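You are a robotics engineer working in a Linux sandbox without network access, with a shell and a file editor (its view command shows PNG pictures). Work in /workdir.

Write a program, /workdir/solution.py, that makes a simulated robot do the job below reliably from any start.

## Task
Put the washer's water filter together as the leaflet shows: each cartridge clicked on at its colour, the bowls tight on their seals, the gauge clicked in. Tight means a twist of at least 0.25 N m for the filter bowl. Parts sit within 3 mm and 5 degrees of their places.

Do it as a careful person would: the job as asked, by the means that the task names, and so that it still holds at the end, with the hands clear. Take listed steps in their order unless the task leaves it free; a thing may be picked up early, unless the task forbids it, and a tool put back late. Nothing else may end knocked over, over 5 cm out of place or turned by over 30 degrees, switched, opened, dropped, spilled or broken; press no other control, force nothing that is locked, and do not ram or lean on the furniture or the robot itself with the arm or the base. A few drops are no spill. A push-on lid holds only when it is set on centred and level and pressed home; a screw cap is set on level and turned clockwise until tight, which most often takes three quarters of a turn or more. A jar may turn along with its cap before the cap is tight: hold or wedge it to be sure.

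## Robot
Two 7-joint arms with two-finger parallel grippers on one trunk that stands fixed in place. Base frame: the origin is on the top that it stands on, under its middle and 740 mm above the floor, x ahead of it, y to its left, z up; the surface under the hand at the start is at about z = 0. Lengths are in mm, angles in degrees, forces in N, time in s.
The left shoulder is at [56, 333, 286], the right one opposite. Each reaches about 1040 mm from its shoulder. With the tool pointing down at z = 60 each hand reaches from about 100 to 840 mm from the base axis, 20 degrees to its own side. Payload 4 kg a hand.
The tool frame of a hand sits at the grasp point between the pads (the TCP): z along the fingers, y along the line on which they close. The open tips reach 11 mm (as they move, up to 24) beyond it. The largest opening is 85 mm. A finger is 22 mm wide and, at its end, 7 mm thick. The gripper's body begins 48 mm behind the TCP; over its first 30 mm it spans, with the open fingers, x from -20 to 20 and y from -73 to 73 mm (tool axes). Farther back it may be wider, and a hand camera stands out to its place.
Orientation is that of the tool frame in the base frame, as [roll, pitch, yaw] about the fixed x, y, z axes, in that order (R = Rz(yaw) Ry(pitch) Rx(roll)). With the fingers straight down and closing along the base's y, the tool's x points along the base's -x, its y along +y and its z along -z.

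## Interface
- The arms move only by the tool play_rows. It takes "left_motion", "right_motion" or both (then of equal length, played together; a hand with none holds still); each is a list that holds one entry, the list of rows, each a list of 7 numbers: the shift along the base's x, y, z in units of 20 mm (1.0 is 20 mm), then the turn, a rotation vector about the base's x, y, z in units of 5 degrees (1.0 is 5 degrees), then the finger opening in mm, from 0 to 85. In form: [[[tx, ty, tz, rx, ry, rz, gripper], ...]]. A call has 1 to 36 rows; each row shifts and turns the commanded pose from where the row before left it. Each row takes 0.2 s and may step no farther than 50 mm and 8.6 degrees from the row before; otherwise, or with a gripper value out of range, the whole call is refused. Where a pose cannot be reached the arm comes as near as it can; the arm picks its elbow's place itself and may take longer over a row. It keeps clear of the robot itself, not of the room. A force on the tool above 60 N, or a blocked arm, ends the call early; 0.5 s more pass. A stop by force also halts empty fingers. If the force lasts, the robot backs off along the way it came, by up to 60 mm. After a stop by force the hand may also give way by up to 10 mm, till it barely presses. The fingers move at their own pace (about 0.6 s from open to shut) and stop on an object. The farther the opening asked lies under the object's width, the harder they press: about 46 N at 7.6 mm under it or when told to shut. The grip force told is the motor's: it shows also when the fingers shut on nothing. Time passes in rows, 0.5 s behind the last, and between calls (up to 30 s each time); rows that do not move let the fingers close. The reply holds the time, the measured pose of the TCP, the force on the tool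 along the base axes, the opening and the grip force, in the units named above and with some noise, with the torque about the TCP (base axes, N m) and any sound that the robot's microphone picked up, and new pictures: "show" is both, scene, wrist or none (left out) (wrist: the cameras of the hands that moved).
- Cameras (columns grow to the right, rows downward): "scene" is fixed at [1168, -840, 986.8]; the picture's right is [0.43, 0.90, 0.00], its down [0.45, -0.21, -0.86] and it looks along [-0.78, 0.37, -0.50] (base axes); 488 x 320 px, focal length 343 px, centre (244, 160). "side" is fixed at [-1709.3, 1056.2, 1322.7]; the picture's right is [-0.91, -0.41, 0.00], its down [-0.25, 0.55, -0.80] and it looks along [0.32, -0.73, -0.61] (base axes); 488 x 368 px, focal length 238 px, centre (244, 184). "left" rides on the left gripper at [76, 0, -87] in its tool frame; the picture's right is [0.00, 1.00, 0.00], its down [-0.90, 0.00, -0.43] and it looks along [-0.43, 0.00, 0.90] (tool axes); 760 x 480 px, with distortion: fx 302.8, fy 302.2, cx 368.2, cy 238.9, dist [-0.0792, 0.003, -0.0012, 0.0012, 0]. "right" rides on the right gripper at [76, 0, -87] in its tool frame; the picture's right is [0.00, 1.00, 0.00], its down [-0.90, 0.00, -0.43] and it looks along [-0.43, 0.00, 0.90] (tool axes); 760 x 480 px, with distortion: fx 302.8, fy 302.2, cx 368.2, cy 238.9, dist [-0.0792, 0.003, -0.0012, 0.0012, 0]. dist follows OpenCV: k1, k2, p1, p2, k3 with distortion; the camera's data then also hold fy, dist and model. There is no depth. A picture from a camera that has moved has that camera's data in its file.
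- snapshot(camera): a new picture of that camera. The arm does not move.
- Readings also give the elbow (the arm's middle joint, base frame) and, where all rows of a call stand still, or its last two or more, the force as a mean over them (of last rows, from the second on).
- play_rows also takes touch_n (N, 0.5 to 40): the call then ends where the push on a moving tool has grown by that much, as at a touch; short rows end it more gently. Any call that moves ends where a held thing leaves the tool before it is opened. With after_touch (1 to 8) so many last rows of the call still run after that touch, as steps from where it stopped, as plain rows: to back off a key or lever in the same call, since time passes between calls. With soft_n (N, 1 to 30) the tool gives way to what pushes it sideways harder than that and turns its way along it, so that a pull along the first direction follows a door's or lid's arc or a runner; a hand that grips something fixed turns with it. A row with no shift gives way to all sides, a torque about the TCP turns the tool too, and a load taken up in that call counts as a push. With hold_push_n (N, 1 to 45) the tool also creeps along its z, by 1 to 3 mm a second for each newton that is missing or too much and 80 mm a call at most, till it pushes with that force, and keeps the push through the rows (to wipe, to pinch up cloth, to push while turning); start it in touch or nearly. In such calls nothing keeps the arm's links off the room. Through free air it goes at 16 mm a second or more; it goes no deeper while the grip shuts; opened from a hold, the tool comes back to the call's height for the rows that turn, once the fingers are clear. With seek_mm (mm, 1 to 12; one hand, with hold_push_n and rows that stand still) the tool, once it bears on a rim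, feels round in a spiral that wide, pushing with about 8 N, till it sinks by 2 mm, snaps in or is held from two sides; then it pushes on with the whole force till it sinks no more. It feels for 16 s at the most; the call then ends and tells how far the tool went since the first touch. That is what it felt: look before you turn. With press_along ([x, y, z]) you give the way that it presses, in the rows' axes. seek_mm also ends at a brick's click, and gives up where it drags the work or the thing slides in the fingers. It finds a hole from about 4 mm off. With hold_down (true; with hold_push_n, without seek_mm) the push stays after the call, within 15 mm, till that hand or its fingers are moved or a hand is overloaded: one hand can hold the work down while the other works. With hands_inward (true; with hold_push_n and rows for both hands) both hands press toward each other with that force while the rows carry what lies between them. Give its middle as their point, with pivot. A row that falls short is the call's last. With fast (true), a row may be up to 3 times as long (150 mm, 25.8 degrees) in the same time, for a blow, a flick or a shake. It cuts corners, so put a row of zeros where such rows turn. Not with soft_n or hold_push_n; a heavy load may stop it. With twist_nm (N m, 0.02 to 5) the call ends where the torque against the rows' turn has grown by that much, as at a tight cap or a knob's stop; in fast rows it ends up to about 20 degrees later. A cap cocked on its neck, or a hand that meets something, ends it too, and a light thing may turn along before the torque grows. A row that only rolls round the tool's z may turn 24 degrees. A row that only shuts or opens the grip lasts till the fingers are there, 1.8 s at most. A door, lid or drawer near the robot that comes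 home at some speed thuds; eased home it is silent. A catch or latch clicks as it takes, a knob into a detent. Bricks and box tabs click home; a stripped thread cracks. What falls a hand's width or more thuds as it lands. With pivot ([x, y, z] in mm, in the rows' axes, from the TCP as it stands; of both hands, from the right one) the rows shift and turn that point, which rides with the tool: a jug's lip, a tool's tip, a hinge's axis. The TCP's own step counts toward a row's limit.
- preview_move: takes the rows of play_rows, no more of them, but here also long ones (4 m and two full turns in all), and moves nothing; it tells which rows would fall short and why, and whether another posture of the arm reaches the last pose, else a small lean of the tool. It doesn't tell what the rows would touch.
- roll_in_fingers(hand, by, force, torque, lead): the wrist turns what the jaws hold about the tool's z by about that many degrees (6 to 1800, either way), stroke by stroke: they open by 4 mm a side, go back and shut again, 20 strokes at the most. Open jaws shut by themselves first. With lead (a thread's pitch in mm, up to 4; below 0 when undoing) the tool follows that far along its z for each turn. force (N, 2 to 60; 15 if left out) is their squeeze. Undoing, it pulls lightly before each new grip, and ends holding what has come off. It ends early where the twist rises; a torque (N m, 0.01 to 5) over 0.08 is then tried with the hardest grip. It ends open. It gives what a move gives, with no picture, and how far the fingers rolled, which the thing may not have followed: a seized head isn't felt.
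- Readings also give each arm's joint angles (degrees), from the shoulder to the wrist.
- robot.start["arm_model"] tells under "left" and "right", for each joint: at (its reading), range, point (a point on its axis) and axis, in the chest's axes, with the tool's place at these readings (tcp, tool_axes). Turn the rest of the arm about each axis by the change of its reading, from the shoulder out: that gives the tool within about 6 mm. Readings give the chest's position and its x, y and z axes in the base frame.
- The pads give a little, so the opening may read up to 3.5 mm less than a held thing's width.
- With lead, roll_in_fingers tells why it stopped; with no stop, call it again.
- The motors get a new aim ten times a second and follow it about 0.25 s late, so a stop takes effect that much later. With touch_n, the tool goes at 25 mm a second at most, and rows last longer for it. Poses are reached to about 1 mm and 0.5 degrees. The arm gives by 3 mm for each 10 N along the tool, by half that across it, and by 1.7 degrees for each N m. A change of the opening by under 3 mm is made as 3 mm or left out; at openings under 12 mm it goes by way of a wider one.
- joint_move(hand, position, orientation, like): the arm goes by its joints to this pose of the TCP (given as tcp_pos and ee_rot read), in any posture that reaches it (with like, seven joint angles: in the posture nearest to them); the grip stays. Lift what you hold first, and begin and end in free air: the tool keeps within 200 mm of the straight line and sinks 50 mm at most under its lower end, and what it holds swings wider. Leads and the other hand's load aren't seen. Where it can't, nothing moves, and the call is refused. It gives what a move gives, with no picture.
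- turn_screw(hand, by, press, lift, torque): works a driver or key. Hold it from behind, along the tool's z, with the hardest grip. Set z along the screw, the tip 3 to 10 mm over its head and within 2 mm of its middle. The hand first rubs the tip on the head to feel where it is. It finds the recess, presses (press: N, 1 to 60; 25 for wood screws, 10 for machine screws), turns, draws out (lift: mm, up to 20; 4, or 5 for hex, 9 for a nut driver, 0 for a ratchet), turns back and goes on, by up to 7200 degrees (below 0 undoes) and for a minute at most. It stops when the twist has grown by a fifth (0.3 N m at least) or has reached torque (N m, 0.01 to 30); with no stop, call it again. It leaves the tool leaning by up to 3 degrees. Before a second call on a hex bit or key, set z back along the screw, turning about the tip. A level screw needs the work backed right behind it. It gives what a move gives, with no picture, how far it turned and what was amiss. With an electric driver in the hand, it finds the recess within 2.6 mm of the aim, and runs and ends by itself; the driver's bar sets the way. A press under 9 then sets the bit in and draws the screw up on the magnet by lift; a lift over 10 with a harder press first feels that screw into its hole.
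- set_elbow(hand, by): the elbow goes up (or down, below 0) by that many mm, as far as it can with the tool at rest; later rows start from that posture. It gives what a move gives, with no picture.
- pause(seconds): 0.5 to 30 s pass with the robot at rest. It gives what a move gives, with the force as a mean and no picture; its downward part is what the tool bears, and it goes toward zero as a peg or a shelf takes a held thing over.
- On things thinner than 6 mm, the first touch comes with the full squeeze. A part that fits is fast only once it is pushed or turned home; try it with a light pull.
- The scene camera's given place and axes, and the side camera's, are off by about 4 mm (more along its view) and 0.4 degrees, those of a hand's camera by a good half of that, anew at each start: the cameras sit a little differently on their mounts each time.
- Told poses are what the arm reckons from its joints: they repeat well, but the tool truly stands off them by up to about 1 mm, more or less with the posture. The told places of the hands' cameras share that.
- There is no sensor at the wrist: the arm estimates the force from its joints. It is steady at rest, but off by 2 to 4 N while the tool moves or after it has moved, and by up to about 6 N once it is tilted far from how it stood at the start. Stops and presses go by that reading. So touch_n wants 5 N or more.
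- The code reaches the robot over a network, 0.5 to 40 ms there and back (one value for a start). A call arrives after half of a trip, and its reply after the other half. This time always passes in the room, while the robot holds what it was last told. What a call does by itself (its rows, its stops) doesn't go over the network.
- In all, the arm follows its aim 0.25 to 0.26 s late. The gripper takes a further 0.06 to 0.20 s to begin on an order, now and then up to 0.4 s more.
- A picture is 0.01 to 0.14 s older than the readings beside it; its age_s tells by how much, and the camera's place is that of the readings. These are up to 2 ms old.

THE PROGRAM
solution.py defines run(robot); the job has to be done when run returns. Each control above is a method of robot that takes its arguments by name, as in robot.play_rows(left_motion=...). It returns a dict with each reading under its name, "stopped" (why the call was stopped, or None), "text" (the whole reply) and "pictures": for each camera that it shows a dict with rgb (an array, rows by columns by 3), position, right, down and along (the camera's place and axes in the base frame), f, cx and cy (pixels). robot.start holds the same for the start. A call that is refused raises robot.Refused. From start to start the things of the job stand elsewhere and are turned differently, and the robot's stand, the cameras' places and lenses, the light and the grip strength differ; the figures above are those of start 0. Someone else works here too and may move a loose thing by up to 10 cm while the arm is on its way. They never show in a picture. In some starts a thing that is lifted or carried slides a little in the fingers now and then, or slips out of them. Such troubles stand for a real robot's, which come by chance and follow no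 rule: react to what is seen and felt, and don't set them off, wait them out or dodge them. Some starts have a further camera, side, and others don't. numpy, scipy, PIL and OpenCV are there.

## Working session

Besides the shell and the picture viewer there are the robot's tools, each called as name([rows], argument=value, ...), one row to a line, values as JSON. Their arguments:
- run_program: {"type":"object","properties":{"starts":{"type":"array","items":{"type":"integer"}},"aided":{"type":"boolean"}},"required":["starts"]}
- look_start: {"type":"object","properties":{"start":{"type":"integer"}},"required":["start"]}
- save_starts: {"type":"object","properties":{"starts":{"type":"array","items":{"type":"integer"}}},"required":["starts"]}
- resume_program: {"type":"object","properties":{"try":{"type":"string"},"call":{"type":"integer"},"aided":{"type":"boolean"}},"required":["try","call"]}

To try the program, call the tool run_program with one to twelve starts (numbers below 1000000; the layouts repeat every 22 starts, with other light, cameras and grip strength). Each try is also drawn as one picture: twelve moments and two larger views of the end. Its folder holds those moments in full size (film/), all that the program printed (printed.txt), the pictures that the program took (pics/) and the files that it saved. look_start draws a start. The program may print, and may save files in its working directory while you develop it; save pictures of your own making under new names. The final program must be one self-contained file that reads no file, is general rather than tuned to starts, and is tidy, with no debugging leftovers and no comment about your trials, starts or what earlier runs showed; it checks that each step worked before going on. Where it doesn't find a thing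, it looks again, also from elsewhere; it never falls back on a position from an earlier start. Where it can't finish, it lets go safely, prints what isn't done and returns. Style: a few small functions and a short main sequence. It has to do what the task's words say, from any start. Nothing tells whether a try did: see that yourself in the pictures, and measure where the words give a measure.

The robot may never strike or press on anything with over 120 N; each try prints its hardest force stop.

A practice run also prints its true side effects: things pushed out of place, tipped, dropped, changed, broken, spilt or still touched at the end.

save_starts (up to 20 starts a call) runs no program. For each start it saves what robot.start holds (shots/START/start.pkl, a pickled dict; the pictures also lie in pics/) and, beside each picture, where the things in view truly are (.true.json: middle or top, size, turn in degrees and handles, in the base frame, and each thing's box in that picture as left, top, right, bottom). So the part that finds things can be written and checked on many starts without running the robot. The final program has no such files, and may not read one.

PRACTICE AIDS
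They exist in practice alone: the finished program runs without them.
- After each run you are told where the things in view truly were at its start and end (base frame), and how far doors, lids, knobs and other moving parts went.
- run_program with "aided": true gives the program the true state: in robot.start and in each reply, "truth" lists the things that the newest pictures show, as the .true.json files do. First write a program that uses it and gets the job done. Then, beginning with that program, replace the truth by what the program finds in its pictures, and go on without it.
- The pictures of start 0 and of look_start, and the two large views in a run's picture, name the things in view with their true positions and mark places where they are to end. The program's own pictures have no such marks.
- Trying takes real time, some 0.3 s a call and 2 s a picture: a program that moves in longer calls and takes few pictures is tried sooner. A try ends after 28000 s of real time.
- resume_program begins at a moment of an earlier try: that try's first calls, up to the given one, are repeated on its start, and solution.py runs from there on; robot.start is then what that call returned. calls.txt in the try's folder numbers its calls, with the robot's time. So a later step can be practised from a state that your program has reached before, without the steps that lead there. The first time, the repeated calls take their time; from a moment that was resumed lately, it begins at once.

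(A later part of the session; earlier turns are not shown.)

```bash
cd /workdir && cat src/e_arm.py src/f_motion.py
```

```text
# ---------------------------------------------------------------- the robot's body

CAMERA_AT = np.array([76.0, 0, -87])
MAST = [Cylinder(np.array([0.0, 0, 50]), UP, 62, 60), Box(np.array([-30.0, 0, 90]), np.eye(3), (90, 35, 30)),
        Rod(np.array([-30.0, 0, 100]), np.array([-115.0, 0, 900]), 30)]
DRYING_RACK = Box(np.array([720.0, 340, 900]), np.eye(3), (490, 120, 240))
ROOM = np.array([[-260, -780, -100], [760, 780, 900]])


def tip_reach(opening):
    """How far the fingertips stand out beyond the TCP; they swing on an arc."""
    return np.sqrt(57.15 ** 2 - (opening / 2 - 5.2) ** 2) - 32.8


def finger_balls(opening):
    """Balls (x, y, z, radius in the tool frame) that fill the two fingers."""
    balls = [(x, 4, 4, 4) for x in (-7, 0, 7)]
    balls += [(x, out, depth, radius) for x in (-5, 5) for out, depth, radius in
              ((6, 11, 6), (7, 19, 7), (7, 28, 7), (9, 37, 9), (21, 47, 12), (8, 52, 12))]
    return np.array([(x, side * (opening / 2 + out), tip_reach(opening) - depth, radius)
                     for side in (-1, 1) for x, out, depth, radius in balls])


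def body_balls(opening):
    """Balls that fill the gripper's linkage, its housing and its camera, with a margin."""
    balls = [(0, side * y, z, radius) for side in (-1, 1) for y, z, radius in
             ((34 + opening / 3, -50, 19), (52, -72, 21), (50, -90, 22), (22, -70, 23))]
    balls += [(x, y, -61, 13) for x in (-9, 9) for y in (-11, 11)]
    balls += [(0, 0, -102, 44), (0, 0, -140, 50), (-40, 0, -94, 22), (-40, 0, -114, 22),
              (50, 0, -106, 18), (78, -12, -94, 24), (78, 12, -94, 24), (62, -25, -155, 27), (62, 25, -155, 27)]
    return np.array(balls, float)


def hand_balls(opening):
    return np.vstack([finger_balls(opening), body_balls(opening)])


def mask_balls(opening):
    """Balls that cover what the hand hides of its own camera's picture."""
    linkage = [(x, side * y, z, radius) for x in (-8, 8) for side in (-1, 1) for y, z, radius in
               ((25 + opening * 0.45, -45, 11), (42 + opening / 5, -58, 12), (54, -72, 14), (10 + opening / 3, -52, 12))]
    palm = [(x, y, z, 13) for x, z in ((8, -58), (20, -74)) for y in (-24, -8, 8, 24)]
    return np.vstack([finger_balls(opening) + [0, 0, 0, 2], linkage, palm])


def euler_zyz(turns, sign):
    middle = sign * np.arccos(np.clip(turns[..., 2, 2], -1, 1))
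    first = np.arctan2(sign * turns[..., 1, 2], sign * turns[..., 0, 2])
    last = np.arctan2(sign * turns[..., 2, 1], -sign * turns[..., 2, 0])
    return np.degrees(np.stack([first, middle, last], -1))


class Chain:
    """Kinematics of one arm. Every method takes arrays of postures or poses."""

    def __init__(self, start, side):
        model, chest = start["arm_model"][side], np.array(start["chest axes"])
        self.at, self.limits = np.array(model["at"]), np.array(model["range"])
        self.points = np.array(model["point"]) @ chest + start["chest position"]
        self.axes = unit(np.array(model["axis"]) @ chest)
        self.tcp, self.tool = read_pose(start, side)
        points, axes, tcp, tool = self.forward(np.zeros(7))
        self.base = frame(UP, axes[1])
        self.signs = np.sign([axes[j] @ self.base[:, 1 if j % 2 else 2] for j in range(7)])
        self.shoulder = np.r_[points[0, :2], points[1, 2]]
        self.upper, self.fore, self.hand = np.diff([points[1, 2], points[3, 2], points[5, 2], tcp[2]])
        self.flange = self.base.T @ tool
        self.column = Rod(self.shoulder * [1, 1, 0], self.shoulder, 55)

    def forward(self, joints):
        """Joint points, joint axes, TCP and tool frame."""
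        total, shift, points, axes = np.eye(3), np.zeros(joints.shape[:-1] + (3,)), [], []
        for j in range(7):
            points.append(total @ self.points[j] + shift)
            total = total @ turn(self.axes[j], joints[..., j] - self.at[j])
            axes.append(total @ self.axes[j])
            shift = points[-1] - total @ self.points[j]
        return np.stack(points, -2), np.stack(axes, -2), total @ self.tcp + shift, total @ self.tool

    def follow(self, joints, place, tool):
        """The least change of posture that reaches a pose, and how far it still falls short."""
        for step in range(5):
            points, axes, tcp, now = self.forward(joints)
            error = np.concatenate([(place - tcp) / 300, np.radians(rotvec(tool @ flipped(now)))], -1)
            if step == 4:
                return joints, 300 * norm(error)
            rates = np.concatenate([np.cross(axes, tcp[..., None, :] - points) / 300, axes], -1)
            pull = np.linalg.solve(flipped(rates) @ rates + 1e-4 * np.eye(6), error[..., None])
            joints = joints + np.clip(np.degrees(rates @ pull)[..., 0], -20, 20)

    def postures(self, places, tools, swivels=range(-80, 81, 20)):
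        """Elbow-up postures that face the poses, as (index of the pose, joint angles)."""
        reach = (places - self.hand * tools[:, :, 2] - self.shoulder) @ self.base
        bend = (dot(reach, reach) - self.upper ** 2 - self.fore ** 2) / (2 * self.upper * self.fore)
        index = np.flatnonzero(np.abs(bend) < 0.99)
        bend, line = np.degrees(np.arccos(bend[index])), unit(reach[index])
        inner = self.upper * UP + self.fore * turn(Y, bend) @ UP
        level = unit(np.cross(UP, line))
        found = []
        for swivel, lean in product(np.radians(swivels), (1, -1)):
            hinge = np.cos(swivel) * level + np.sin(swivel) * np.cross(line, level)
            upper = frame(line, hinge) @ flipped(frame(inner, Y))
            rest = flipped(self.base @ upper @ turn(Y, bend)) @ tools[index] @ self.flange.T
            found.append(np.c_[euler_zyz(upper, lean), bend, euler_zyz(rest, 1)] * self.signs)
        index, joints = np.tile(index, len(found)), np.vstack(found)
        keep = (self.slack(joints) > 0) & (np.abs(joints[:, 2]) < 110) & (joints[:, 1] > -25)
        return index[keep], joints[keep]

    def slack(self, joints):
        """Degrees left to the nearest joint limit; the stretched elbow counts as one."""
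        room = np.minimum(joints - self.limits[:, 0], self.limits[:, 1] - joints)
        return np.minimum(room.min(-1), np.abs(joints[..., 3]) - 12)

    def rods(self, joints):
        points, _, tcp, tool = self.forward(joints)
        camera = tcp + tool @ CAMERA_AT
        return [self.column, Rod(points[1], points[3], 62),
                Rod(points[3], points[5], 58), Rod(points[5], tcp, 60), Rod(points[6], camera, 40)]

    def balls(self, joints, on_tool):
        """Centres and radii of balls that fill the links, followed by those that ride on the tool."""
        points, _, tcp, tool = self.forward(joints)
        path = np.concatenate([points[..., [1, 3, 5], :], (tcp - 170 * tool[..., 2])[..., None, :]], -2)
        shares = np.linspace(0.2, 1, 5)[:, None]
        links = [path[..., [j], :] + shares * (path[..., [j + 1], :] - path[..., [j], :]) for j in range(3)]
        centres = np.concatenate(links + [tcp[..., None, :] + on_tool[:, :3] @ flipped(tool)], -2)
        return centres, np.r_[np.repeat([62, 56, 50], 5), on_tool[:, 3]]

    def freedom(self, centres, radii):
        """Least gap that these balls keep to the arm's own column and upper arm, and to the bounds of the room."""
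        own = (self.column.distance(centres) - radii)[..., 6:].min(-1)
        upper = (norm(centres[..., 13:, None, :] - centres[..., None, :4, :]).min(-1) - radii[13:] - 50).min(-1)
        walls = (np.minimum(centres - ROOM[0], ROOM[1] - centres).min(-1) - radii).min(-1)
        return np.minimum(np.minimum(own, upper), walls)

    def clearance(self, joints, solids, on_tool):
        centres, radii = self.balls(joints, on_tool)
        return np.minimum(clearance(centres, radii, solids), self.freedom(centres, radii))


def read_pose(reply, side):
    turned = Rotation.from_euler("xyz", reply[side + "_ee_rot"], degrees=True)
    return np.array(reply[side + "_tcp_pos"], float), turned.as_matrix()


# ---------------------------------------------------------------- moving an arm

JOINT_WEIGHTS = np.array([1, 1.3, 1, 1, 0.6, 0.7, 0.3])
DOWN = np.diag([-1.0, 1.0, -1.0])


class Router:
    """Finds a way by the joints between two postures that keeps clear of the solids, with the tool within bounds."""

    def __init__(self, limb, ends, solids, balls, bounds, rng):
        self.limb, self.ends, self.solids, self.balls, self.rng = limb, np.array(ends), solids, balls, rng
        self.gaps, self.slack = limb.clearance(self.ends, solids, balls) - 3, min(limb.slack(self.ends).min(), 5)
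        places = limb.forward(self.ends)[2]
        self.bounds = span(np.minimum(bounds[0], places.min(0) - 40), np.maximum(bounds[1], places.max(0) + 40))

    def allowed(self, joints):
        """Which postures are free. Near its ends a way may be as narrow as they are."""
        away = norm((joints[:, None] - self.ends) * JOINT_WEIGHTS)
        wanted = np.minimum((self.gaps + np.maximum(away - 12, 0) / 2).min(-1), 20)
        free = (self.limb.slack(joints) >= self.slack) & (self.bounds.distance(self.limb.forward(joints)[2]) < 0)
        return free & (self.limb.clearance(joints, self.solids, self.balls) > wanted)

    def is_free(self, first, last):
        return self.allowed(np.linspace(first, last, int(np.abs(last - first).max() / 3) + 2)).all()

    def stations(self):
        """The two ends, followed by free postures between them and by free ones that point the tool down."""
        places = self.bounds.centre + self.rng.uniform(-1, 1, (300, 3)) * self.bounds.half
        upright = self.limb.postures(places, np.tile(DOWN, (300, 1, 1)))[1]
        upright[:, 6] = self.ends[:, 6].mean()
        shares = np.clip(self.rng.uniform(-0.4, 1.4, (500, 1)), 0, 1)
        scatter = self.rng.normal(size=(500, 7)) * self.rng.uniform(3, 25, (500, 1))
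        joints = np.vstack([upright, self.ends[0] + shares * (self.ends[1] - self.ends[0]) + scatter])
        return np.vstack([self.ends, joints[self.allowed(joints)]])

    def shortest(self, stations):
        """The shortest chain of stations; only the links that come into question are checked."""
        lengths, checked = cdist(stations * JOINT_WEIGHTS, stations * JOINT_WEIGHTS) ** 1.5, set()
        near = lengths.argsort(1).argsort(1) < 16
        lengths *= near | near.T
        while True:
            onward, path = dijkstra(lengths, indices=1, return_predecessors=True)[1], [0]
            if onward[0] < 0:
                raise Setback("no free way for the arm")
            while path[-1] != 1:
                path.append(onward[path[-1]])
            links = set(zip(path, path[1:]))
            blocked = [(i, j) for i, j in links - checked if not self.is_free(stations[i], stations[j])]
            if not blocked:
                return list(stations[path])
            checked |= links
            for i, j in blocked:
                lengths[i, j] = lengths[j, i] = 0

    def route(self):
        if self.is_free(*self.ends):
            return [self.ends[1]]
        rest = self.shortest(self.stations())
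        route = [rest.pop(0)]
        while rest:
            skip = next((i for i in range(len(rest) - 1, 0, -1) if self.is_free(route[-1], rest[i])), 0)
            route, rest = route + [rest[skip]], rest[skip + 1:]
        return route[1:]


class Arm:
    """One arm with its gripper and its camera. held is the part in the fingers, in the tool's frame."""

    def __init__(self, robot, side):
        self.robot, self.side, self.chain = robot, side, Chain(robot.start, side)
        self.mount, self.opening, self.held, self.parked = np.zeros(6), 85, None, False
        self.read(robot.start)
        self.free_height, self.up, self.misses = self.place[2], UP, []

    def read(self, reply):
        self.place, self.tool = read_pose(reply, self.side)
        self.joints, self.width, self.squeeze, self.torque = (
            np.array(reply[f"{self.side}_{name}"]) for name in ("joint angles", "width", "gripper_force", "ft_torque"))
        self.stopped, self.text = reply.get("stopped"), reply.get("text", "")

    def call(self, control, **arguments):
        try:
            self.read(control(**arguments))
        except self.robot.Refused as refusal:
            raise Setback(f"refused: {refusal}") from None
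        if self.held and (self.width < 2 or "left the tool" in (self.stopped or "")):
            kind, self.held = self.held.kind, None
            raise Setback(f"the {kind} slipped out of the fingers")

    @property
    def part(self):
        """The held part in the base frame."""
        return replace(self.held, centre=self.place + self.tool @ self.held.centre, axes=self.tool @ self.held.axes)

    def hold(self, part):
        self.held = replace(part, centre=(part.centre - self.place) @ self.tool, axes=self.tool.T @ part.axes)

    def balls(self):
        return np.vstack([hand_balls(self.width)] + ([self.held.balls()] if self.held else []))

    def foreign(self, solids):
        return [solid for solid in solids if solid is not self.chain.column]

    def view(self):
        picture, balls = self.robot.snapshot(camera=self.side)["pictures"][self.side], mask_balls(self.width)
        return View(picture, self.mount, np.c_[self.place + balls[:, :3] @ self.tool.T, balls[:, 3]])

    def play(self, shift, swing, count, **options):
        """Shift and turn the tool in so many equal rows."""
        row = [float(value) for value in (*shift / count / 20, *swing / count / 5, self.opening)]
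        self.call(self.robot.play_rows, **{self.side + "_motion": [[row] * count]}, **options)

    def stay(self, count=2, **options):
        self.play(np.zeros(3), np.zeros(3), count, **options)

    def roll(self, angle, step, **options):
        """Turn the upright tool about its own axis."""
        self.play(np.zeros(3), angle * UP, int(abs(angle) / step) + 1, **options)

    def grip(self, opening):
        self.opening = opening
        self.stay()

    def let_go(self, opening):
        self.held = None
        self.grip(min(opening, 85))

    def move(self, place, tool=None, step=25, **options):
        """Go straight to a pose."""
        shift, swing = place - self.place, np.zeros(3) if tool is None else rotvec(tool @ self.tool.T)
        self.play(shift, swing, int(np.clip(np.ceil(max(norm(shift) / step, norm(swing) / 8)), 1, 36)), **options)

    def settle(self, place, tool=None, within=0.7):
        """Go straight to a pose through free air and take out what the arm misses it by."""
        for _ in range(3):
            self.move(place, tool, **({"touch_n": 12} if place[2] < self.place[2] - 8 else {}))
            if self.stopped:
                raise Setback(self.stopped)
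            if norm(place - self.place) < within:
                return
        if norm(place - self.place) > within + 3:
            raise Setback("the arm does not reach its aim")

    def lower(self, place, tool=None, touch=7):
        """Go down to a place till something is touched; gives how far above it the tool ends."""
        for _ in range(2):
            self.move(place, tool, step=5, touch_n=touch)
            if not self.stopped or self.place[2] - place[2] < 10:
                break
        return self.place[2] - place[2]

    def rise(self):
        """Go back up the way the tool came down, to the height where the last travel ended."""
        if self.place[2] < self.free_height - 5:
            self.settle(self.place + (self.free_height - self.place[2]) * self.up / self.up[2], within=6)

    def travel(self, goal, solids, bounds, rng):
        """Go by the joints to a posture. After a refusal the hops are shorter and the bounds wider."""
        balls = self.balls()
        for attempt in range(4):
            router = Router(self.chain, [self.joints, goal], solids, balls, bounds + 60 * attempt * np.array([[-1], [1]]), rng)
            try:
                for joints in router.route():
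                    for share in np.arange(np.abs(joints - self.joints)[:6].max() // (45 / (1 + attempt)) + 1, 0, -1):
                        self.swing_to(self.joints + (joints - self.joints) / share)
                return
            except Setback:
                if attempt == 3 or self.stopped or len(balls) != len(self.balls()):
                    raise

    def swing_to(self, joints):
        place, tool = self.chain.forward(joints)[2:]
        self.call(self.robot.joint_move, hand=self.side, position=place.tolist(), like=joints.tolist(),
                  orientation=Rotation.from_matrix(tool).as_euler("xyz", degrees=True).tolist())
        self.free_height, self.up = self.place[2], UP
        if self.stopped or np.abs(self.joints - joints).max() > 30:
            raise Setback(self.stopped or "the arm took another posture")
```

```bash
cd /workdir && cat src/g_plan.py src/i_steps.py
```

```text
# ---------------------------------------------------------------- choosing grasps and postures

SPINS = turn(UP, np.arange(0, 360, 15))
RISE = 110
WRIST_BALLS = body_balls(85)[12:]


@dataclass
class Grasps:
    """Poses of the tool in a part's frame, how undesirable each is, and the opening with which it comes."""
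    places: np.ndarray
    tools: np.ndarray
    costs: np.ndarray
    openings: np.ndarray

    def around(self, thing):
        """Every grasp at every spin about the thing's axis, in the base frame."""
        axes = frame(thing.axis, UP if thing.lies else Y) @ SPINS
        return thing.centre + apply(axes, self.places[:, None]), axes @ self.tools[:, None]


@dataclass(eq=False)
class Way:
    """A pose of an arm's tool, and the posture from which the tool comes straight down to it."""
    cost: float
    arm: Arm
    place: np.ndarray
    tool: np.ndarray
    opening: float
    hover: np.ndarray


def grasps_of(kind):
    """Rings are taken by their wall and the other parts across their axis, leaning by some angle from it."""
    radius, half = SIZES[kind]
    if kind == "ring":
        rows = [(25.5 * X, tip_reach(6) - 2.3 - lean / 20, frame(turn(Y, lean) @ -UP, side * X), lean, 16)
                for lean, side in product((0, 8, 15, 22), (1, -1))]
    else:
        rows, heights = [], {"gauge": [8.5], "bowl": (8, 22, 33)}.get(kind, (8, 22))
        for lean, side, height, depth, spare in product((0, 15, 30, 45, 55, 65, 80, 130), (1, -1), heights, (0, 7, 14, 19), (14, 7)):
            cost = lean / 10 + 8 * (side < 0 and lean > 20) + (14 - spare) + 8 * (height > 22)
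            cost += depth / 2 * (kind != "gauge" or lean > 20)
            behind = (half - height) * abs(np.cos(np.radians(lean))) - depth
            if (depth < 15 or lean < 20) and behind < min(26, 42 - radius * np.sin(np.radians(lean))):
                rows.append(((height if lean < 90 or kind == "gauge" else -height) * UP, depth,
                             frame(turn(Y, -lean) @ -UP, side * Y), cost, 2 * radius + spare))
        if kind in CARTRIDGES:
            rows += [(0 * UP, 3, frame(X, side * UP), 10, 85) for side in (1, -1)]
    points, depths, tools, costs, openings = map(np.array, zip(*rows))
    return Grasps(points - depths[:, None] * tools[:, :, 2], tools, costs, openings)


def held_grasp(arm, opening):
    tool = arm.held.axes.T
    return Grasps(-(tool @ arm.held.centre)[None], tool[None], np.zeros(1), np.array([opening]))


def lowest_point(places, tools, balls):
    return places[..., 2] + (tools[..., 2, :] @ balls[:, :3].T - balls[:, 3]).min(-1)


def way_up(tools):
    """The steepest direction that is square to the closing line; along it the open fingers slip past a part."""
    return unit(UP - tools[..., 2:, 1] * tools[..., 1])


def crowding(places, tools, balls, solids, floor, rise):
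    """How near the hand comes to the solids on its way down to the poses; infinite where it would meet one."""
    costs = np.where(lowest_point(places, tools, balls) > floor, 0.0, np.inf)
    for lifts in ([0], [lift for lift in (0, 8, 17, 28, 42, 60, 85, 110) if lift <= rise]):
        free = np.isfinite(costs)
        centres = places[free][:, None] + balls[:, :3] @ flipped(tools[free])
        path = np.array(lifts)[:, None] * way_up(tools[free])[:, None]
        centres, costs[free] = np.float32(centres[:, None] + path[:, :, None]), 0
        for solid in solids:
            near = solid.distance(centres[:, 0]).min(-1) < rise + 70 if len(lifts) > 1 else slice(None)
            gaps = np.full(len(centres), 99.0)
            gaps[near] = (solid.distance(centres[near]) - balls[:, 3]).min((1, 2))
            costs[free] += np.where(gaps > 0, 40 * np.exp(-np.abs(gaps) / 5), np.inf)
    return costs


def strain(arm, joints, solids):
    """How near a posture is to the joints' limits, and its links to the solids."""
    centres, radii = arm.chain.balls(joints, WRIST_BALLS)
    slack, gap = arm.chain.slack(joints), np.minimum(arm.chain.freedom(centres, radii),
                                                     clearance(centres[..., :15, :], radii[:15], solids))
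    return np.where((slack > 4) & (gap > 0), 25 * np.exp(-np.abs(slack) / 8) + 30 * np.exp(-np.abs(gap) / 15), np.inf)


def misgiving(arm, places, tools):
    """How much the poses resemble those with which this arm has had a setback."""
    return sum(15 * np.exp(10 * (np.abs(tools[..., 1] @ way.tool[:, 1]) + tools[..., 2] @ way.tool[:, 2] - 2)
                           - norm(places - way.place) / 40) for way in arm.misses)


def cheapest_of_each(groups, costs, count):
    order = np.lexsort((costs, groups))
    rank = np.arange(len(order)) - np.searchsorted(groups[order], groups[order])
    return order[(rank < count) & np.isfinite(costs[order])]


def find_ways(arms, places, tools, openings, solids, floor=2, rise=RISE):
    """For each arm and each row of poses, the cheapest way to one pose of that row."""
    costs, floor = np.zeros(places.shape[:2]), np.broadcast_to(floor, places.shape[:2])
    for opening in set(openings):
        rows = np.equal(openings, opening)
        costs[rows] = crowding(places[rows], tools[rows], hand_balls(opening), solids, floor[rows], rise)
    rows = np.nonzero(np.isfinite(costs))[0]
    places, tools, costs, ways = *(values[np.isfinite(costs)] for values in (places, tools, costs)), {}
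    costs, hovers = costs + angle_between(tools[..., 2], -UP) / 12, places + rise * way_up(tools)
    for arm in arms:
        others = arm.foreign(solids)
        index, joints = arm.chain.postures(places, tools)
        total = (costs + misgiving(arm, places, tools))[index] + norm((joints - arm.joints) * JOINT_WEIGHTS) / 25
        keep = cheapest_of_each(rows[index], total + 25 * np.exp(-arm.chain.slack(joints) / 8), 60)
        index, total, joints = index[keep], total[keep] + strain(arm, joints[keep], others), joints[keep]
        keep = cheapest_of_each(rows[index], total, 8)
        index, (hover, miss) = index[keep], arm.chain.follow(joints[keep], hovers[index[keep]], tools[index[keep]])
        total = np.where(miss < 1, total[keep] + strain(arm, hover, others) / 2, np.inf)
        for i in cheapest_of_each(rows[index], total, 1):
            row = rows[index[i]]
            ways[arm.side, row] = Way(total[i], arm, places[index[i]], tools[index[i]], openings[row], hover[i])
    return ways


def cheapest(ways, purpose):
    ways = list(ways)
    if not ways:
        raise Setback(f"no arm can {purpose}")
    return min(ways, key=lambda way: way.cost)


# ---------------------------------------------------------------- what to take next, and how

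ENTRY = {"ring": NECK_TOP + 1.5, "bowl": NECK_TOP + 4, "gauge": PORT_TOP + 4, **dict.fromkeys(CARTRIDGES, SPIGOT_TOP + 4)}
SINK = {"ring": -12, "bowl": 8, "gauge": 14, **dict.fromkeys(CARTRIDGES, 24)}
WELL_ON = {"bowl": NECK_TOP - 1.5, "gauge": PORT_TOP - 5, **dict.fromkeys(CARTRIDGES, SPIGOT_TOP - 15)}
PUSH = {"bowl": 10, "gauge": 20, **dict.fromkeys(CARTRIDGES, 25)}


def in_sight(point, eyes, solids):
    rays = point + np.linspace(15, 150, 10)[:, None] * unit(eyes - point)[..., None, :]
    return clearance(rays, 0, solids) > 12


def hole_vote(scene, cartridge, views):
    """Above zero where the pictures show that the cartridge's foot is its open end, below where its top is."""
    vote = 0
    for sign, way in ((1, cartridge), (-1, cartridge.reversed())):
        shade = hole_shade(way, [view for view in views if in_sight(way.foot, view.eye, scene.solids(cartridge))])
        vote += 0 if shade is None else sign * (shade - 0.15)
    return vote


def look_at_ends(scene, cartridge):
    ways, sight = [], frame(np.array([-0.15, 0, 1]), Y)
    for end in (cartridge, cartridge.reversed()):
        sides = unit(np.vstack([UP + slant * spokes(24) for slant in (0.5, 0.9, 1.3)]))
        sides = sides[(angle_between(sides, -end.axis) < 58) & in_sight(end.foot, end.foot + sides, scene.solids(cartridge))]
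        if len(sides):
            tools = frame(-sides, Y)[:, None] @ SPINS[::2] @ sight.T
            places = end.foot + 190 * sides[:, None] - tools @ CAMERA_AT
            ways += find_ways(scene.arms, places, tools, [85] * len(sides), scene.solids(), floor=105, rise=0).values()
    return scene.go(cheapest(ways, "look at the cartridge's ends")).view() if ways else None


def find_holes(scene):
    """Turn each loose cartridge's frame so that its open end is its foot."""
    for part in scene.loose:
        if part.kind in CARTRIDGES and not part.directed:
            vote = hole_vote(scene, part, scene.views)
            if abs(vote) < 0.09 and (view := look_at_ends(scene, part)):
                vote += 2 * hole_vote(scene, part, [view])
            part.axes, part.directed = (part if vote > 0 else part.reversed()).axes, vote != 0


def picks(scene, part, pose, grasps):
    """Ways to take a part that lies in the given pose. Only beside the rails may a finger go lower than a ring."""
    places, tools = grasps.around(pose)
    floor = np.clip(pose.lowest, 0, 9) + 2.5
    if part.kind == "ring":
        floor = pose.lowest - 1 - 6 * on_rails(pose) * (np.abs(tools[..., 1] @ scene.rails) < 0.45)
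    return find_ways(scene.arms, places, tools, grasps.openings, scene.solids(part, give=4), floor)


def entry_pose(scene, step):
    return step.seat(scene.head, ENTRY[step.kind] + SIZES[step.kind][1] - SEAT_HEIGHT[step.kind])


def mounts(scene, arms, step, grasps):
    """Ways to set a part on its seat."""
    places, tools = grasps.around(entry_pose(scene, step))
    return find_ways(arms, places - SINK[step.kind] * UP, tools, grasps.openings, scene.solids(give=4))


def put_downs(scene, arms, part, pose, grasps):
    return find_ways(arms, *grasps.around(pose), grasps.openings, scene.solids(part), -5 if part.kind == "ring" else 0)


def resting_poses(scene, part):
    """Poses in which a part could be put down on bare table, the roomiest first."""
    radius, half = SIZES[part.kind]
    spots = scene.clearings
    room = np.min([solid.distance(spots + 20 * UP) for solid in scene.solids(part)], 0)
    merit = np.minimum(room, 110) - np.abs(spots[:, 0] - 350) / 5 - np.abs(spots[:, 1]) / 15 + scene.rng.normal(size=len(spots)) * 8
    for spot in spots[[i for i in np.argsort(-merit) if room[i] > 55][:8]]:
        yield Thing(part.kind, spot + half * UP, np.eye(3))
        if part.kind != "ring":
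            yield from (Thing(part.kind, spot + radius * UP, axes) for axes in lying(90))


def cheapest_pair(first, second, grasps):
    """The cost of the best grasp that serves at both places, and its way at the first."""
    pairs = [(way.cost + second[key].cost + grasps.costs[key[1]], way) for key, way in first.items() if key in second]
    return min(pairs, key=lambda pair: pair[0], default=(np.inf, None))


def choose(scene):
    """The part to take next, the way to it, and its step, or else a pose from which it can be taken for that.

    Lying parts are preferred, since they may roll while others are taken.
    """
    choices = []
    for step in {step.kind: step for step in reversed(scene.open_steps())}.values():
        grasps = grasps_of(step.kind)
        onto = mounts(scene, scene.arms, step, grasps)
        for part in (part for part in scene.loose if part.kind == step.kind):
            ways = picks(scene, part, part, grasps)
            known = part.directed or part.kind not in CARTRIDGES
            choices.append((*cheapest_pair(ways, onto if known else {}, grasps), part, step, ways, onto, grasps))
    if not choices:
        raise Setback(f"the {scene.open_steps()[0].kind} was not found")
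    _, way, part, step, *_ = min(choices, key=lambda choice: choice[0] - 8 * choice[2].lies)
    if way:
        return part, way, step
    for _, _, part, _, ways, onto, grasps in choices:
        for pose in resting_poses(scene, part) if ways else ():
            _, way = cheapest_pair(ways, put_downs(scene, scene.arms, part, pose, grasps), grasps)
            if way and cheapest_pair(picks(scene, part, pose, grasps), onto, grasps)[0] < 60:
                return part, way, pose
    raise Setback(f"no arm can take the {part.kind}")
```

```bash
cd /workdir && cat src/j_main.py
```

```text
# ---------------------------------------------------------------- handling the parts

def find_again(part, view, within):
    seen = fit(part, [view], (5, 5, 1e-3, 1e-3, 1e-3, 6 if part.lies else 1e-3))
    if seen.match < 0.35 or norm(seen.centre - part.centre) > within:
        raise Setback(f"the {part.kind} is not where it was")
    return seen


def check_surroundings(scene, place, view):
    """Parts start to roll when another one on their board is touched."""
    for part in scene.loose if scene.stirred else ():
        if norm(part.centre - place) < 200 and len(trace(part, view, 2)[0]) > 24:
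            find_again(part, view, 4)
    scene.stirred = False


def pick_up(scene, part, way):
    arm, seen = scene.go(way), part
    place, tool = (way.place - part.centre) @ part.axes, part.axes.T @ way.tool
    for height in (60, 50):
        view = arm.view()
        check_surroundings(scene, way.place, view)
        seen = find_again(seen, view, 10)
        arm.settle(seen.at(place) + height * arm.up, seen.axes @ tool, within=1)
    scene.stirred = True
    short = arm.lower(seen.at(place), touch=5 if part.kind == "ring" else 7)
    if short > (3.5 if part.kind == "ring" else 10):
        raise Setback(f"something is in the way to the {part.kind}")
    if arm.stopped:
        arm.move(arm.place + 0.8 * UP)
    arm.grip(0)
    width = 6 if part.kind == "ring" else 2 * SIZES[part.kind][int(way.opening == 85)]
    if abs(arm.width - width) > 3.8:
        raise Setback(f"the fingers missed the {part.kind}")
    arm.hold(seen)
    if part.kind != "ring":
        arm.held = between_pads(arm.held)
    scene.loose.remove(part)
    arm.rise()
    measure_held(arm, arm.view())


def between_pads(held):
    """The pads centre a rigid part and square it up."""
    axis = held.axis * (Y if abs(held.axis[1]) > 0.7 else X + UP)
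    return replace(held, centre=held.centre * (X + UP), axes=frame_about(unit(axis)))


def measure_held(arm, view):
    """A ring shifts as it is pinched. Other parts stay as they were taken unless the picture shows that they slid."""
    ring = arm.held.kind == "ring"
    spread = np.array((3, 2, 3, 6, 6, 6) if ring else (4, 0.6, 4, 0.5, 6, 0.5))
    still = 0 if ring else fit(arm.part, [view], spread / 12, arm.tool, reaches=(2, 1.5, 1.5)).match
    slid = fit(arm.part, [view], spread, arm.tool)
    if slid.match < 0.6:
        slid = refine(slid, [view], 2 * spread, 12, arm.tool)
    if slid.match > max(0.4, still + 0.15):
        arm.hold(slid)


def lined_up(scene, arm, step):
    """The tool's pose that holds the part upright just above its seat."""
    axis = arm.part.axis
    tool = from_rotvec(unit(np.cross(axis, UP)) * angle_between(axis, UP)) @ arm.tool
    place = entry_pose(scene, step).centre - tool @ arm.held.centre
    if step.kind == "ring":
        inner_finger = finger_balls(14)[finger_balls(14)[:, 1] * arm.held.centre[1] > 0]
        place[2] += max(ENTRY["ring"] - lowest_point(place, tool, inner_finger), 0)
    return place, tool


def bring_to_entry(scene, arm, step):
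    for height in (15, 0):
        view = arm.view()
        measure_held(arm, view)
        scene.measure_head([view], arm.part)
        place, tool = lined_up(scene, arm, step)
        arm.settle(np.r_[place[:2], max(arm.place[2], place[2] + height)], tool)
        if arm.lower(place + height * UP) > 8:
            raise Setback(f"something is in the way of the {step.kind}")


def feel_in(arm, step):
    """Press the held part onto its seat, feeling for that where the part bears on a rim; tells whether it went on."""
    for count, pressing in ((10, {"hold_push_n": 8}), (3, {"hold_push_n": PUSH[step.kind], "seek_mm": 5})):
        arm.stay(count, press_along=[0, 0, -1], **pressing)
        step.clicked = "snap" in arm.text
        if arm.part.foot[2] < WELL_ON[step.kind]:
            return True
    return arm.part.foot[2] < ENTRY[step.kind] - SINK[step.kind] / 2 + 1


def set_on(scene, arm, step):
    opening = 14 if step.kind == "ring" else arm.width + 10
    scene.go(cheapest(mounts(scene, [arm], step, held_grasp(arm, opening)).values(), f"bring the {step.kind} to the head"))
    for _ in range(2):
        bring_to_entry(scene, arm, step)
        step.placed = step.kind == "ring" or feel_in(arm, step)
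        if step.placed:
            arm.let_go(opening)
        arm.rise()
        if step.placed:
            return
    raise Setback(f"the {step.kind} did not go on")


def put_down(scene, arm, poses):
    """Put the held part down in the first of the poses that the arm can reach."""
    opening = min(arm.width + 10, 85)
    for pose in poses:
        for way in put_downs(scene, [arm], arm.held, pose, held_grasp(arm, opening)).values():
            scene.go(way)
            arm.settle(way.place + 40 * arm.up, way.tool, within=3)
            set_down(scene, arm, way.place - 4 * UP)
            return
    raise Setback(f"there is no room to put the {arm.held.kind} down")


def set_down(scene, arm, place):
    arm.lower(place)
    scene.loose.append(arm.part)
    arm.let_go(arm.width + 10)
    arm.rise()


def ways_down(scene, place, opening, step):
    """Ways to bring an upright hand down to a place at a step's seat, one for each turn of the wrist."""
    places = np.tile(place, (len(SPINS), 1, 1))
    return find_ways(scene.arms, places, (SPINS @ DOWN)[:, None], [opening] * len(SPINS), scene.solids(step, give=4))


def ways_onto(scene, step, height, opening):
    return ways_down(scene, scene.head.at(step.spot) + height * UP, opening, step)


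def centre_over(scene, way, step, height):
    """Bring the open or shut fingers to just above a height over a seat; gives that place."""
    arm = scene.go(way)
    scene.measure_head([arm.view()])
    place = scene.head.at(step.spot) + height * UP
    arm.settle(place + 40 * UP, way.tool, within=1)
    return place


def feel_top(scene, step):
    """Lower shut fingertips onto a part; gives the arm and the height that its tool has when the part is home."""
    height = SEAT_HEIGHT[step.kind] + SIZES[step.kind][1] + tip_reach(0)
    way = cheapest(ways_onto(scene, step, height, 0).values(), f"touch the {step.kind}")
    way.arm.lower(centre_over(scene, way, step, height) - 6 * UP)
    step.placed = -4 < way.arm.place[2] - height < 14
    if not step.placed:
        raise Setback(f"the {step.kind} is not on its seat")
    return way.arm, height


def press_home(scene, step):
    """Push a cartridge or the gauge down till it clicks, or with more than any click takes."""
    arm, height = feel_top(scene, step)
    arm.stay(8, hold_push_n=45)
    if not step.clicked and "snap" not in arm.text:
        arm.move(arm.place - 4 * UP, step=0.5)
    home = arm.place[2] < height + 2.5
    arm.rise()
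    if not home:
        raise Setback(f"the {step.kind} did not click home")


def free_roll(scene, step, way, sign):
    """How far the tool can roll from a way's pose, anticlockwise (1) or clockwise (-1) as seen from above."""
    arm, solids = way.arm, way.arm.foreign(scene.solids(step, give=4))
    joints = arm.chain.follow(way.hover, way.place, way.tool)[0]
    for angle in range(0, 135, 15):
        joints, miss = arm.chain.follow(joints, way.place, turn(UP, sign * (angle + 15)) @ way.tool)
        if miss > 1 or arm.chain.slack(joints) < 12 or arm.chain.clearance(joints, solids, hand_balls(way.opening)) < 4:
            return angle
    return 135


def screw_tight(scene, step):
    """Turn a bowl clockwise, stroke by stroke, with a grip that slips before the thread comes to harm."""
    height = SEAT_HEIGHT["bowl"] + SIZES["bowl"][1] + 5
    ways = sorted(ways_onto(scene, step, height, 66).values(), key=lambda way: way.cost + abs(way.hover[6]) / 8)[:8]
    rolls = {way: (free_roll(scene, step, way, 1), free_roll(scene, step, way, -1)) for way in ways}
    for way in ways:
        way.cost -= sum(rolls[way]) / 4
    way = cheapest(ways, "turn the bowl")
    arm, back, stroke = way.arm, rolls[way][0], sum(rolls[way])
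    place, squeeze = centre_over(scene, way, step, height), 3.5
    if arm.lower(place) > 5:
        raise Setback("something is in the way to the bowl")
    start = turn(UP, back) @ way.tool
    for _ in range(1700 // max(stroke, 60) + 3):
        arm.roll(back, 22)
        arm.settle(place, start)
        arm.grip(2 * SIZES["bowl"][0] - squeeze)
        if arm.width < arm.opening + 1.5:
            step.placed = False
            raise Setback("the bowl is not on its seat")
        arm.roll(-stroke, 12, hold_push_n=8, twist_nm=0.35)
        held_up, twist = arm.stopped or arm.place[2] > place[2] - stroke / 360, twist_at_rest(arm)
        if twist > 0.38:
            break
        squeeze += 1.5 * bool(held_up)
        place[2] = max(min(arm.place[2], place[2]), height - 9)
        back = (rotvec(start @ arm.tool.T)[2] + 20) % 360 - 20
    arm.rise()
    arm, height = feel_top(scene, step)
    home = arm.place[2] < height + 2.5
    arm.rise()
    if twist <= 0.38 or not home:
        raise Setback("the bowl did not come tight on its seal")


def twist_at_rest(arm):
    """Turn on by a little, let go, and give the twist that the bowl stood."""
    arm.roll(-5, 1.7)
    arm.stay()
    loaded = arm.torque[2]
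    arm.grip(66)
    arm.stay()
    return loaded - arm.torque[2]


def look_at_ring(scene, step):
    """Look down on a neck; gives the directions in which a ring shows on its top, and those around its foot."""
    view = scene.go(cheapest(ways_onto(scene, step, SPIGOT_TOP + 30, 14).values(), "look at the ring")).view()
    scene.measure_head([view])
    top, foot = (view.look_up(view.tones, scene.head.at(step.spot) + tube(radius, [height], 36)) @ RED
                 for radius, height in ((20.5, NECK_TOP), (26, BLOCK_TOP + 3)))
    return [spokes(36)[redness > top.min() + 0.3] for redness in (top, foot)]


def nudge_ring(scene, step, low_side):
    """Push the low side of a ring that hangs on its neck towards the neck, so that the high side slips off."""
    place = scene.head.at(step.spot) + 45 * low_side + (BLOCK_TOP + 1.5 + tip_reach(0)) * UP
    way = cheapest(ways_down(scene, place, 0, step).values(), "nudge the ring")
    arm = scene.go(way)
    arm.settle(place + 15 * UP, way.tool)
    if arm.lower(place, touch=5) < 3:
        arm.move(place - 14 * low_side, step=1, touch_n=5)
        arm.move(arm.place + 4 * low_side)
    arm.rise()


def seat_ring(scene, step):
    for _ in range(4):
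        on_top, around = look_at_ring(scene, step)
        if len(on_top) < 2:
            break
        nudge_ring(scene, step, -unit(on_top.mean(0)))
    step.placed = len(on_top) < 2 and len(around) > 10
    if not step.placed:
        raise Setback("the ring is not on its seat")


# ---------------------------------------------------------------- the job

def fit_next_part(scene):
    step = next((step for step in scene.open_steps() if step.placed), None)
    if step is None:
        if scene.open_steps()[0].kind in CARTRIDGES:
            find_holes(scene)
        part, way, step = choose(scene)
        pick_up(scene, part, way)
        if isinstance(step, Thing):
            return put_down(scene, way.arm, chain([step], resting_poses(scene, part)))
        set_on(scene, way.arm, step)
    {"ring": seat_ring, "bowl": screw_tight}.get(step.kind, press_home)(scene, step)
    step.done = True


def clear_hands(scene):
    """After a setback: let go of what is fixed, go up, and put down what is still held."""
    for arm in scene.arms:
        if not arm.held and arm.squeeze > 5 and arm.width > 2:
            arm.let_go(arm.width + 10)
        arm.rise()
        if arm.held:
            put_down(scene, arm, resting_poses(scene, arm.held))


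def withdraw(scene):
    for arm in scene.arms:
        with suppress(Setback):
            clear_hands(scene)
        with suppress(Setback):
            if arm.held:
                set_down(scene, arm, arm.place - arm.part.lowest * UP)
            if not arm.parked:
                scene.park(arm)


def assemble(scene):
    clear_hands(scene)
    scene.survey()
    for _ in range(20):
        if not scene.open_steps():
            return
        fit_next_part(scene)
    raise Setback("the parts have only been moved about")


def run(robot):
    scene, setbacks = Scene(robot), []
    while setbacks.count(scene.undone()) < 8:
        try:
            assemble(scene)
            break
        except Exception as setback:
            print("Setback:", setback)
            setbacks.append(scene.undone())
            if scene.last_way:
                scene.last_way.arm.misses.append(scene.last_way)
    withdraw(scene)
    print("Not done: " + ", ".join(scene.undone()) if scene.undone() else "The filter is assembled.")
```

```bash
cd /workdir && cat tmp/first.py tmp/w4.py; cat exp/dev.py; cat dev.sh; ls runs | tail -40
```

```text
from rec import *
import json,re,os
CAM=np.array([[0,1,0],[-.9,0,-.43],[-.43,0,.9]]).T; u,_,v=np.linalg.svd(CAM); CAM=u@v
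START=pickle.load(open('/workdir/shots/0/start.pkl','rb'))
class Rb: start=START
def load(f,mount,w=85):
    lens=json.load(open(f.replace('.png','.json'))); lens['position']=np.array(lens['position']); lens['rgb']=cv2.imread(f)[...,::-1]
    tool=np.array([lens['right'],lens['down'],lens['along']]).T@CAM.T; place=lens['position']-tool@S.CAMERA_AT; b=S.mask_balls(w)
    v=S.View(lens,mount,np.c_[place+b[:,:3]@tool.T,b[:,3]]); v.place,v.tool=place,tool; return v
def first(run):
    """scene and the views of a run's first survey"""
    sc=S.Scene(Rb); mounts={a.side:a.mount for a in sc.arms}; views=[]; right=False
    for f in sorted(glob.glob(f'{run}/pics/*.png'),key=lambda p:int(p.split('/')[-1].split('_')[0])):
        if '/000_' in f: continue
        side=f[:-4].split('_')[-1]; v=load(f,mounts[side])
        if v.place[2]<240 or (right and side=='left'): break
        right=side=='right'; views.append(v)
    sc.views=views; sc.surveys=1
    return sc,views
def later(f):
    r=pickle.load(open(f,'rb')); ms={}
    return r,[view(p,ms.setdefault(p['side'],p['mount'])) for p in r['views']]
from first import *
import time
sp=np.array((8,40,1e-3,1e-3,1e-3,3))
for run in sys.argv[1:]:
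    if run.endswith('pkl'): r,views=later(run)
    else: sc,views=first(run)
    vol=S.cue_volumes(views); l=S.search('leaflet',views,vol,taken=[S.TABLE_END],spread=sp)[0]; t0=time.time()
    slid=sorted([S.fit(l.moved(s*l.axes[:,1],np.zeros(3)),views,sp,reaches=(6,3,1.5)) for s in range(-300,301,12)],key=lambda t:-t.match)
    best=slid[0]; sec=next(t for t in slid if S.norm(t.centre-best.centre)>20)
    print(run[8:],len(views),l.at(np.array([99.5,0,0]))[:2],'%.2f'%l.match,'| best',(best.centre-l.centre)[1].round(),'%.2f'%best.match,'| second',(sec.centre-best.centre)[1].round(),'%.2f'%sec.match,'%.1fs'%(time.time()-t0),flush=True)


import sys as _sys, time as _time
np.set_printoptions(precision=1, suppress=True, linewidth=220)
_NAME = {'ring': 'seal ring', 'bowl': 'filter bowl', 'gauge': 'pressure gauge', 'head': 'filter head', 'leaflet': 'filter leaflet'}
_S = {'t': 0, 'truth': [], 'n': 0}
class _Spy:
    def __init__(s, r): s.r, s.start, s.Refused = r, r.start, r.Refused
    def _log(s, tag, side, f, k):
        _S['n'] += 1
        try: r = f(**k)
        except s.r.Refused as e:
            print(f"  #{_S['n']} {tag} {side} REFUSED {e}"); raise
        if r.get('truth'): _S['truth'] = r['truth']
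        if tag == 'snap': print(f"  #{_S['n']} snap {side}"); return r
        _S['t'] = r['time_s']
        extra = [l[:150] for l in r['text'].split('\n') if not l.startswith(('head pan', 'left_', 'right_', 'chest', 'time_s', 'truth', 'stopped')) and 'joints allow' not in l and l.strip()]
        g = lambda n: r[side + '_' + n]
        print(f"  #{_S['n']} {tag} {side[0]} t{r['time_s']:.0f} p{g('tcp_pos')} F{g('contact_force')} Tz{g('ft_torque')[2]} w{g('width')}/{g('gripper_force')}",
              ('q%s dq%d' % (np.round(g('joint angles')).astype(int).tolist(), np.abs(np.subtract(g('joint angles'), k['like'])).max())) if 'like' in k else '',
              (r['stopped'] or '').split('hand):')[-1][:60], *extra)
        return r
    def play_rows(s, **k):
        side = 'left' if 'left_motion' in k else 'right'; rows = k[side + '_motion'][0]; d = np.sum(rows, 0)
        return s._log(f"rows{np.round(d[:3] * 20, 1).tolist()}r{norm(d[3:6] * 5):.0f}o{rows[0][6]:.0f}" + ''.join(f" {a[:4]}{b}" for a, b in k.items() if 'motion' not in a and a != 'press_along'), side, s.r.play_rows, k)
    def joint_move(s, **k): return s._log('jm', k['hand'], s.r.joint_move, k)
    def snapshot(s, **k): return s._log('snap', k['camera'], s.r.snapshot, k)
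def _err(t):
    c = t.at(np.array({'leaflet': [99.5, 0, 133], 'head': [0, -29.5, 30]}.get(t.kind, [0, 0, 0.])))
    ts = [u for u in _S['truth'] if u['name'] == _NAME.get(t.kind, t.kind + ' cartridge')]
    s = f"{t.kind} m{t.match:.2f} at{c} tilt{angle_between(t.axis, UP):.1f}"
    if ts:
        u = min(ts, key=lambda u: norm(c - u['centre'])); s += f" err{c - u['centre']} truetilt{u.get('tilt')}"
    return s
def _wrap(name, after=None):
    f = globals()[name]
    def g(*a, **k):
        if after is None: print(f"== {name} t{_S['t']:.0f}", *[x.kind for x in a if isinstance(x, (Thing, Step))], *[f"{x.arm.side} cost{x.cost:.0f} open{x.opening} tilt{angle_between(x.tool[:, 2], -UP):.0f} place{x.place}" for x in a if isinstance(x, Way)])
        r = f(*a, **k)
        if after: after(r, *a)
        return r
    globals()[name] = g
for _n in ('pick_up', 'set_on', 'put_down', 'press_home', 'screw_tight', 'feel_top', 'nudge_ring', 'look_at_ends', 'clear_hands', 'withdraw'): _wrap(_n)
def _fit(r, *a):
    who = _sys._getframe(2).f_code.co_name
    if who in ('find_again', 'measure_head'): print('   >', who, _err(r), 'moved', r.centre - a[0].centre)
_wrap('fit', _fit)
import pickle as _pk
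_REC = []
def _pack(v): return dict(lens={k: x for k, x in v.lens.items() if k != 'rgb'}, png=cv2.imencode('.png', np.asarray(v.lens['rgb']))[1], mount=v.mount.copy(), clear=cv2.imencode('.png', np.uint8(v.clear))[1], side=id(v.mount))
def _save(**k):
    _REC.append(dict(k, n=_S['n'], truth=_S['truth'])); _pk.dump(_REC[-1], open('rec_%04d_%s.pkl' % (_S['n'], k['what']), 'wb'))
_mh = measure_held
def measure_held(arm, view):
    _save(what='held', view=_pack(view), place=arm.place, tool=arm.tool, held=vars(arm.held).copy(), width=arm.width)
    return _mh(arm, view)
_wrap('measure_held', lambda r, arm, v: print('   > held', _err(arm.part), 'in tool', arm.held.centre, np.round(arm.held.axis, 2).tolist()))
_wrap('twist_at_rest', lambda r, *a: print('   > twist %.2f' % r, [(u['centre'], u['yaw']) for u in _S['truth'] if u['name'] in ('filter bowl', 'filter head') and norm(np.subtract(u['centre'], a[0].place)) < 140]))
_wrap('look_at_ring', lambda r, sc, st: print('   > RING', len(r[0]), len(r[1]), [(u['centre'], u['tilt']) for u in _S['truth'] if u['name'] == 'seal ring' and norm(u['centre'] - st.seat(sc.head).centre) < 50]))
_wrap('hole_vote', lambda r, *a: print('   > vote', a[1].kind, '%.2f' % r))
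_read = Scene.read_table
def _read_table(self, views):
    t0 = _time.time()
    if self.phases: _save(what='survey', views=[_pack(v) for v in views], head=vars(self.head).copy(), phases=[[vars(s).copy() for s in p] for p in self.phases])
    try: _read(self, views)
    finally: print('== survey %.0fs' % (_time.time() - t0), np.array(self.table_sides), self.rails, *['\n   > ' + _err(t) for t in [self.head] * bool(self.head) + self.leaflets + self.loose])
Scene.read_table = _read_table
_run = run
def run(robot):
    try: _run(_Spy(robot))
    finally: print('END t', _S['t'])
def _tb(f):
    def g(*a):
        try: return f(*a)
        except Setback: raise
        except Exception:
            import traceback; print('BUG', traceback.format_exc()); raise
    return g
fit_next_part, clear_hands, Scene.survey = _tb(fit_next_part), _tb(clear_hands), _tb(Scene.survey)
#!/bin/sh
cat src/*.py exp/dev.py > solution.py && python3 -c "import solution"
012_start5
012_start6
012_start7
012_start8
012_start9
013_start10
013_start22
013_start26
013_start29
013_start30
013_start6
014_start29
015_start29
016_start0
017_start0
018_start25
018_start3
018_start9
019_start22
020_start22
021_start26
021_start30
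021_start5
022_start5
023_start2
023_start30
023_start5
023_start7
024_start23
024_start28
024_start31
024_start32
024_start47
025_start47
026_start47
027_start11
027_start12
027_start13
027_start14
027_start15
```

```bash
cd /workdir && ls runs/027_start13 runs/027_start13/pics | head -60; grep -n "leaflet" runs/027_start13/printed.txt | head -30; ls runs
```

```text
runs/027_start13:
calls.txt
film
film.png
pics
printed.txt
rec_0052_held.pkl
rec_0054_held.pkl
rec_0057_held.pkl
rec_0074_held.pkl
rec_0076_held.pkl
rec_0080_held.pkl
rec_0097_held.pkl
rec_0100_held.pkl
rec_0103_held.pkl
rec_0170_survey.pkl
rec_0182_held.pkl
rec_0187_held.pkl
rec_0190_held.pkl
rec_0219_held.pkl
rec_0223_held.pkl
rec_0227_held.pkl
rec_0282_survey.pkl
rec_0317_survey.pkl
rec_0357_survey.pkl
rec_0389_survey.pkl
rec_0430_survey.pkl
rec_0477_survey.pkl
rec_0513_survey.pkl
solution.py

runs/027_start13/pics:
000_left.json
000_left.png
000_right.json
000_right.png
000_scene.json
000_scene.png
000_side.json
000_side.png
006_left.json
006_left.png
011_left.json
011_left.png
016_left.json
016_left.png
019_left.json
019_left.png
021_left.json
021_left.png
024_left.json
024_left.png
029_right.json
029_right.png
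036_right.json
036_right.png
039_right.json
039_right.png
042_right.json
042_right.png
38:   > leaflet m0.74 at[544.1  40.4 133. ] tilt0.0 
234:   > leaflet m0.74 at[544.1  40.4 133. ] tilt0.0 
384:   > leaflet m0.74 at[544.1  40.4 133. ] tilt0.0 
428:   > leaflet m0.74 at[544.1  40.4 133. ] tilt0.0 
429:   > leaflet m0.87 at[542.2 -71.1 133. ] tilt0.0 
478:   > leaflet m0.74 at[544.1  40.4 133. ] tilt0.0 
479:   > leaflet m0.87 at[542.2 -71.1 133. ] tilt0.0 
520:   > leaflet m0.74 at[544.1  40.4 133. ] tilt0.0 
521:   > leaflet m0.87 at[542.2 -71.1 133. ] tilt0.0 
571:   > leaflet m0.74 at[544.1  40.4 133. ] tilt0.0 
572:   > leaflet m0.87 at[542.2 -71.1 133. ] tilt0.0 
628:   > leaflet m0.74 at[544.1  40.4 133. ] tilt0.0 
629:   > leaflet m0.87 at[542.2 -71.1 133. ] tilt0.0 
674:   > leaflet m0.74 at[544.1  40.4 133. ] tilt0.0 
675:   > leaflet m0.87 at[542.2 -71.1 133. ] tilt0.0 
002_start0
003_start3
004_start3
005_start3
006_start3
007_start25
008_start25
009_start25
010_start25
011_start3
012_start0
012_start1
012_start10
012_start2
012_start4
012_start5
012_start6
012_start7
012_start8
012_start9
013_start10
013_start22
013_start26
013_start29
013_start30
013_start6
014_start29
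015_start29
016_start0
017_start0
018_start25
018_start3
018_start9
019_start22
020_start22
021_start26
021_start30
021_start5
022_start5
023_start2
023_start30
023_start5
023_start7
024_start23
024_start28
024_start31
024_start32
024_start47
025_start47
026_start47
027_start11
027_start12
027_start13
027_start14
027_start15
```

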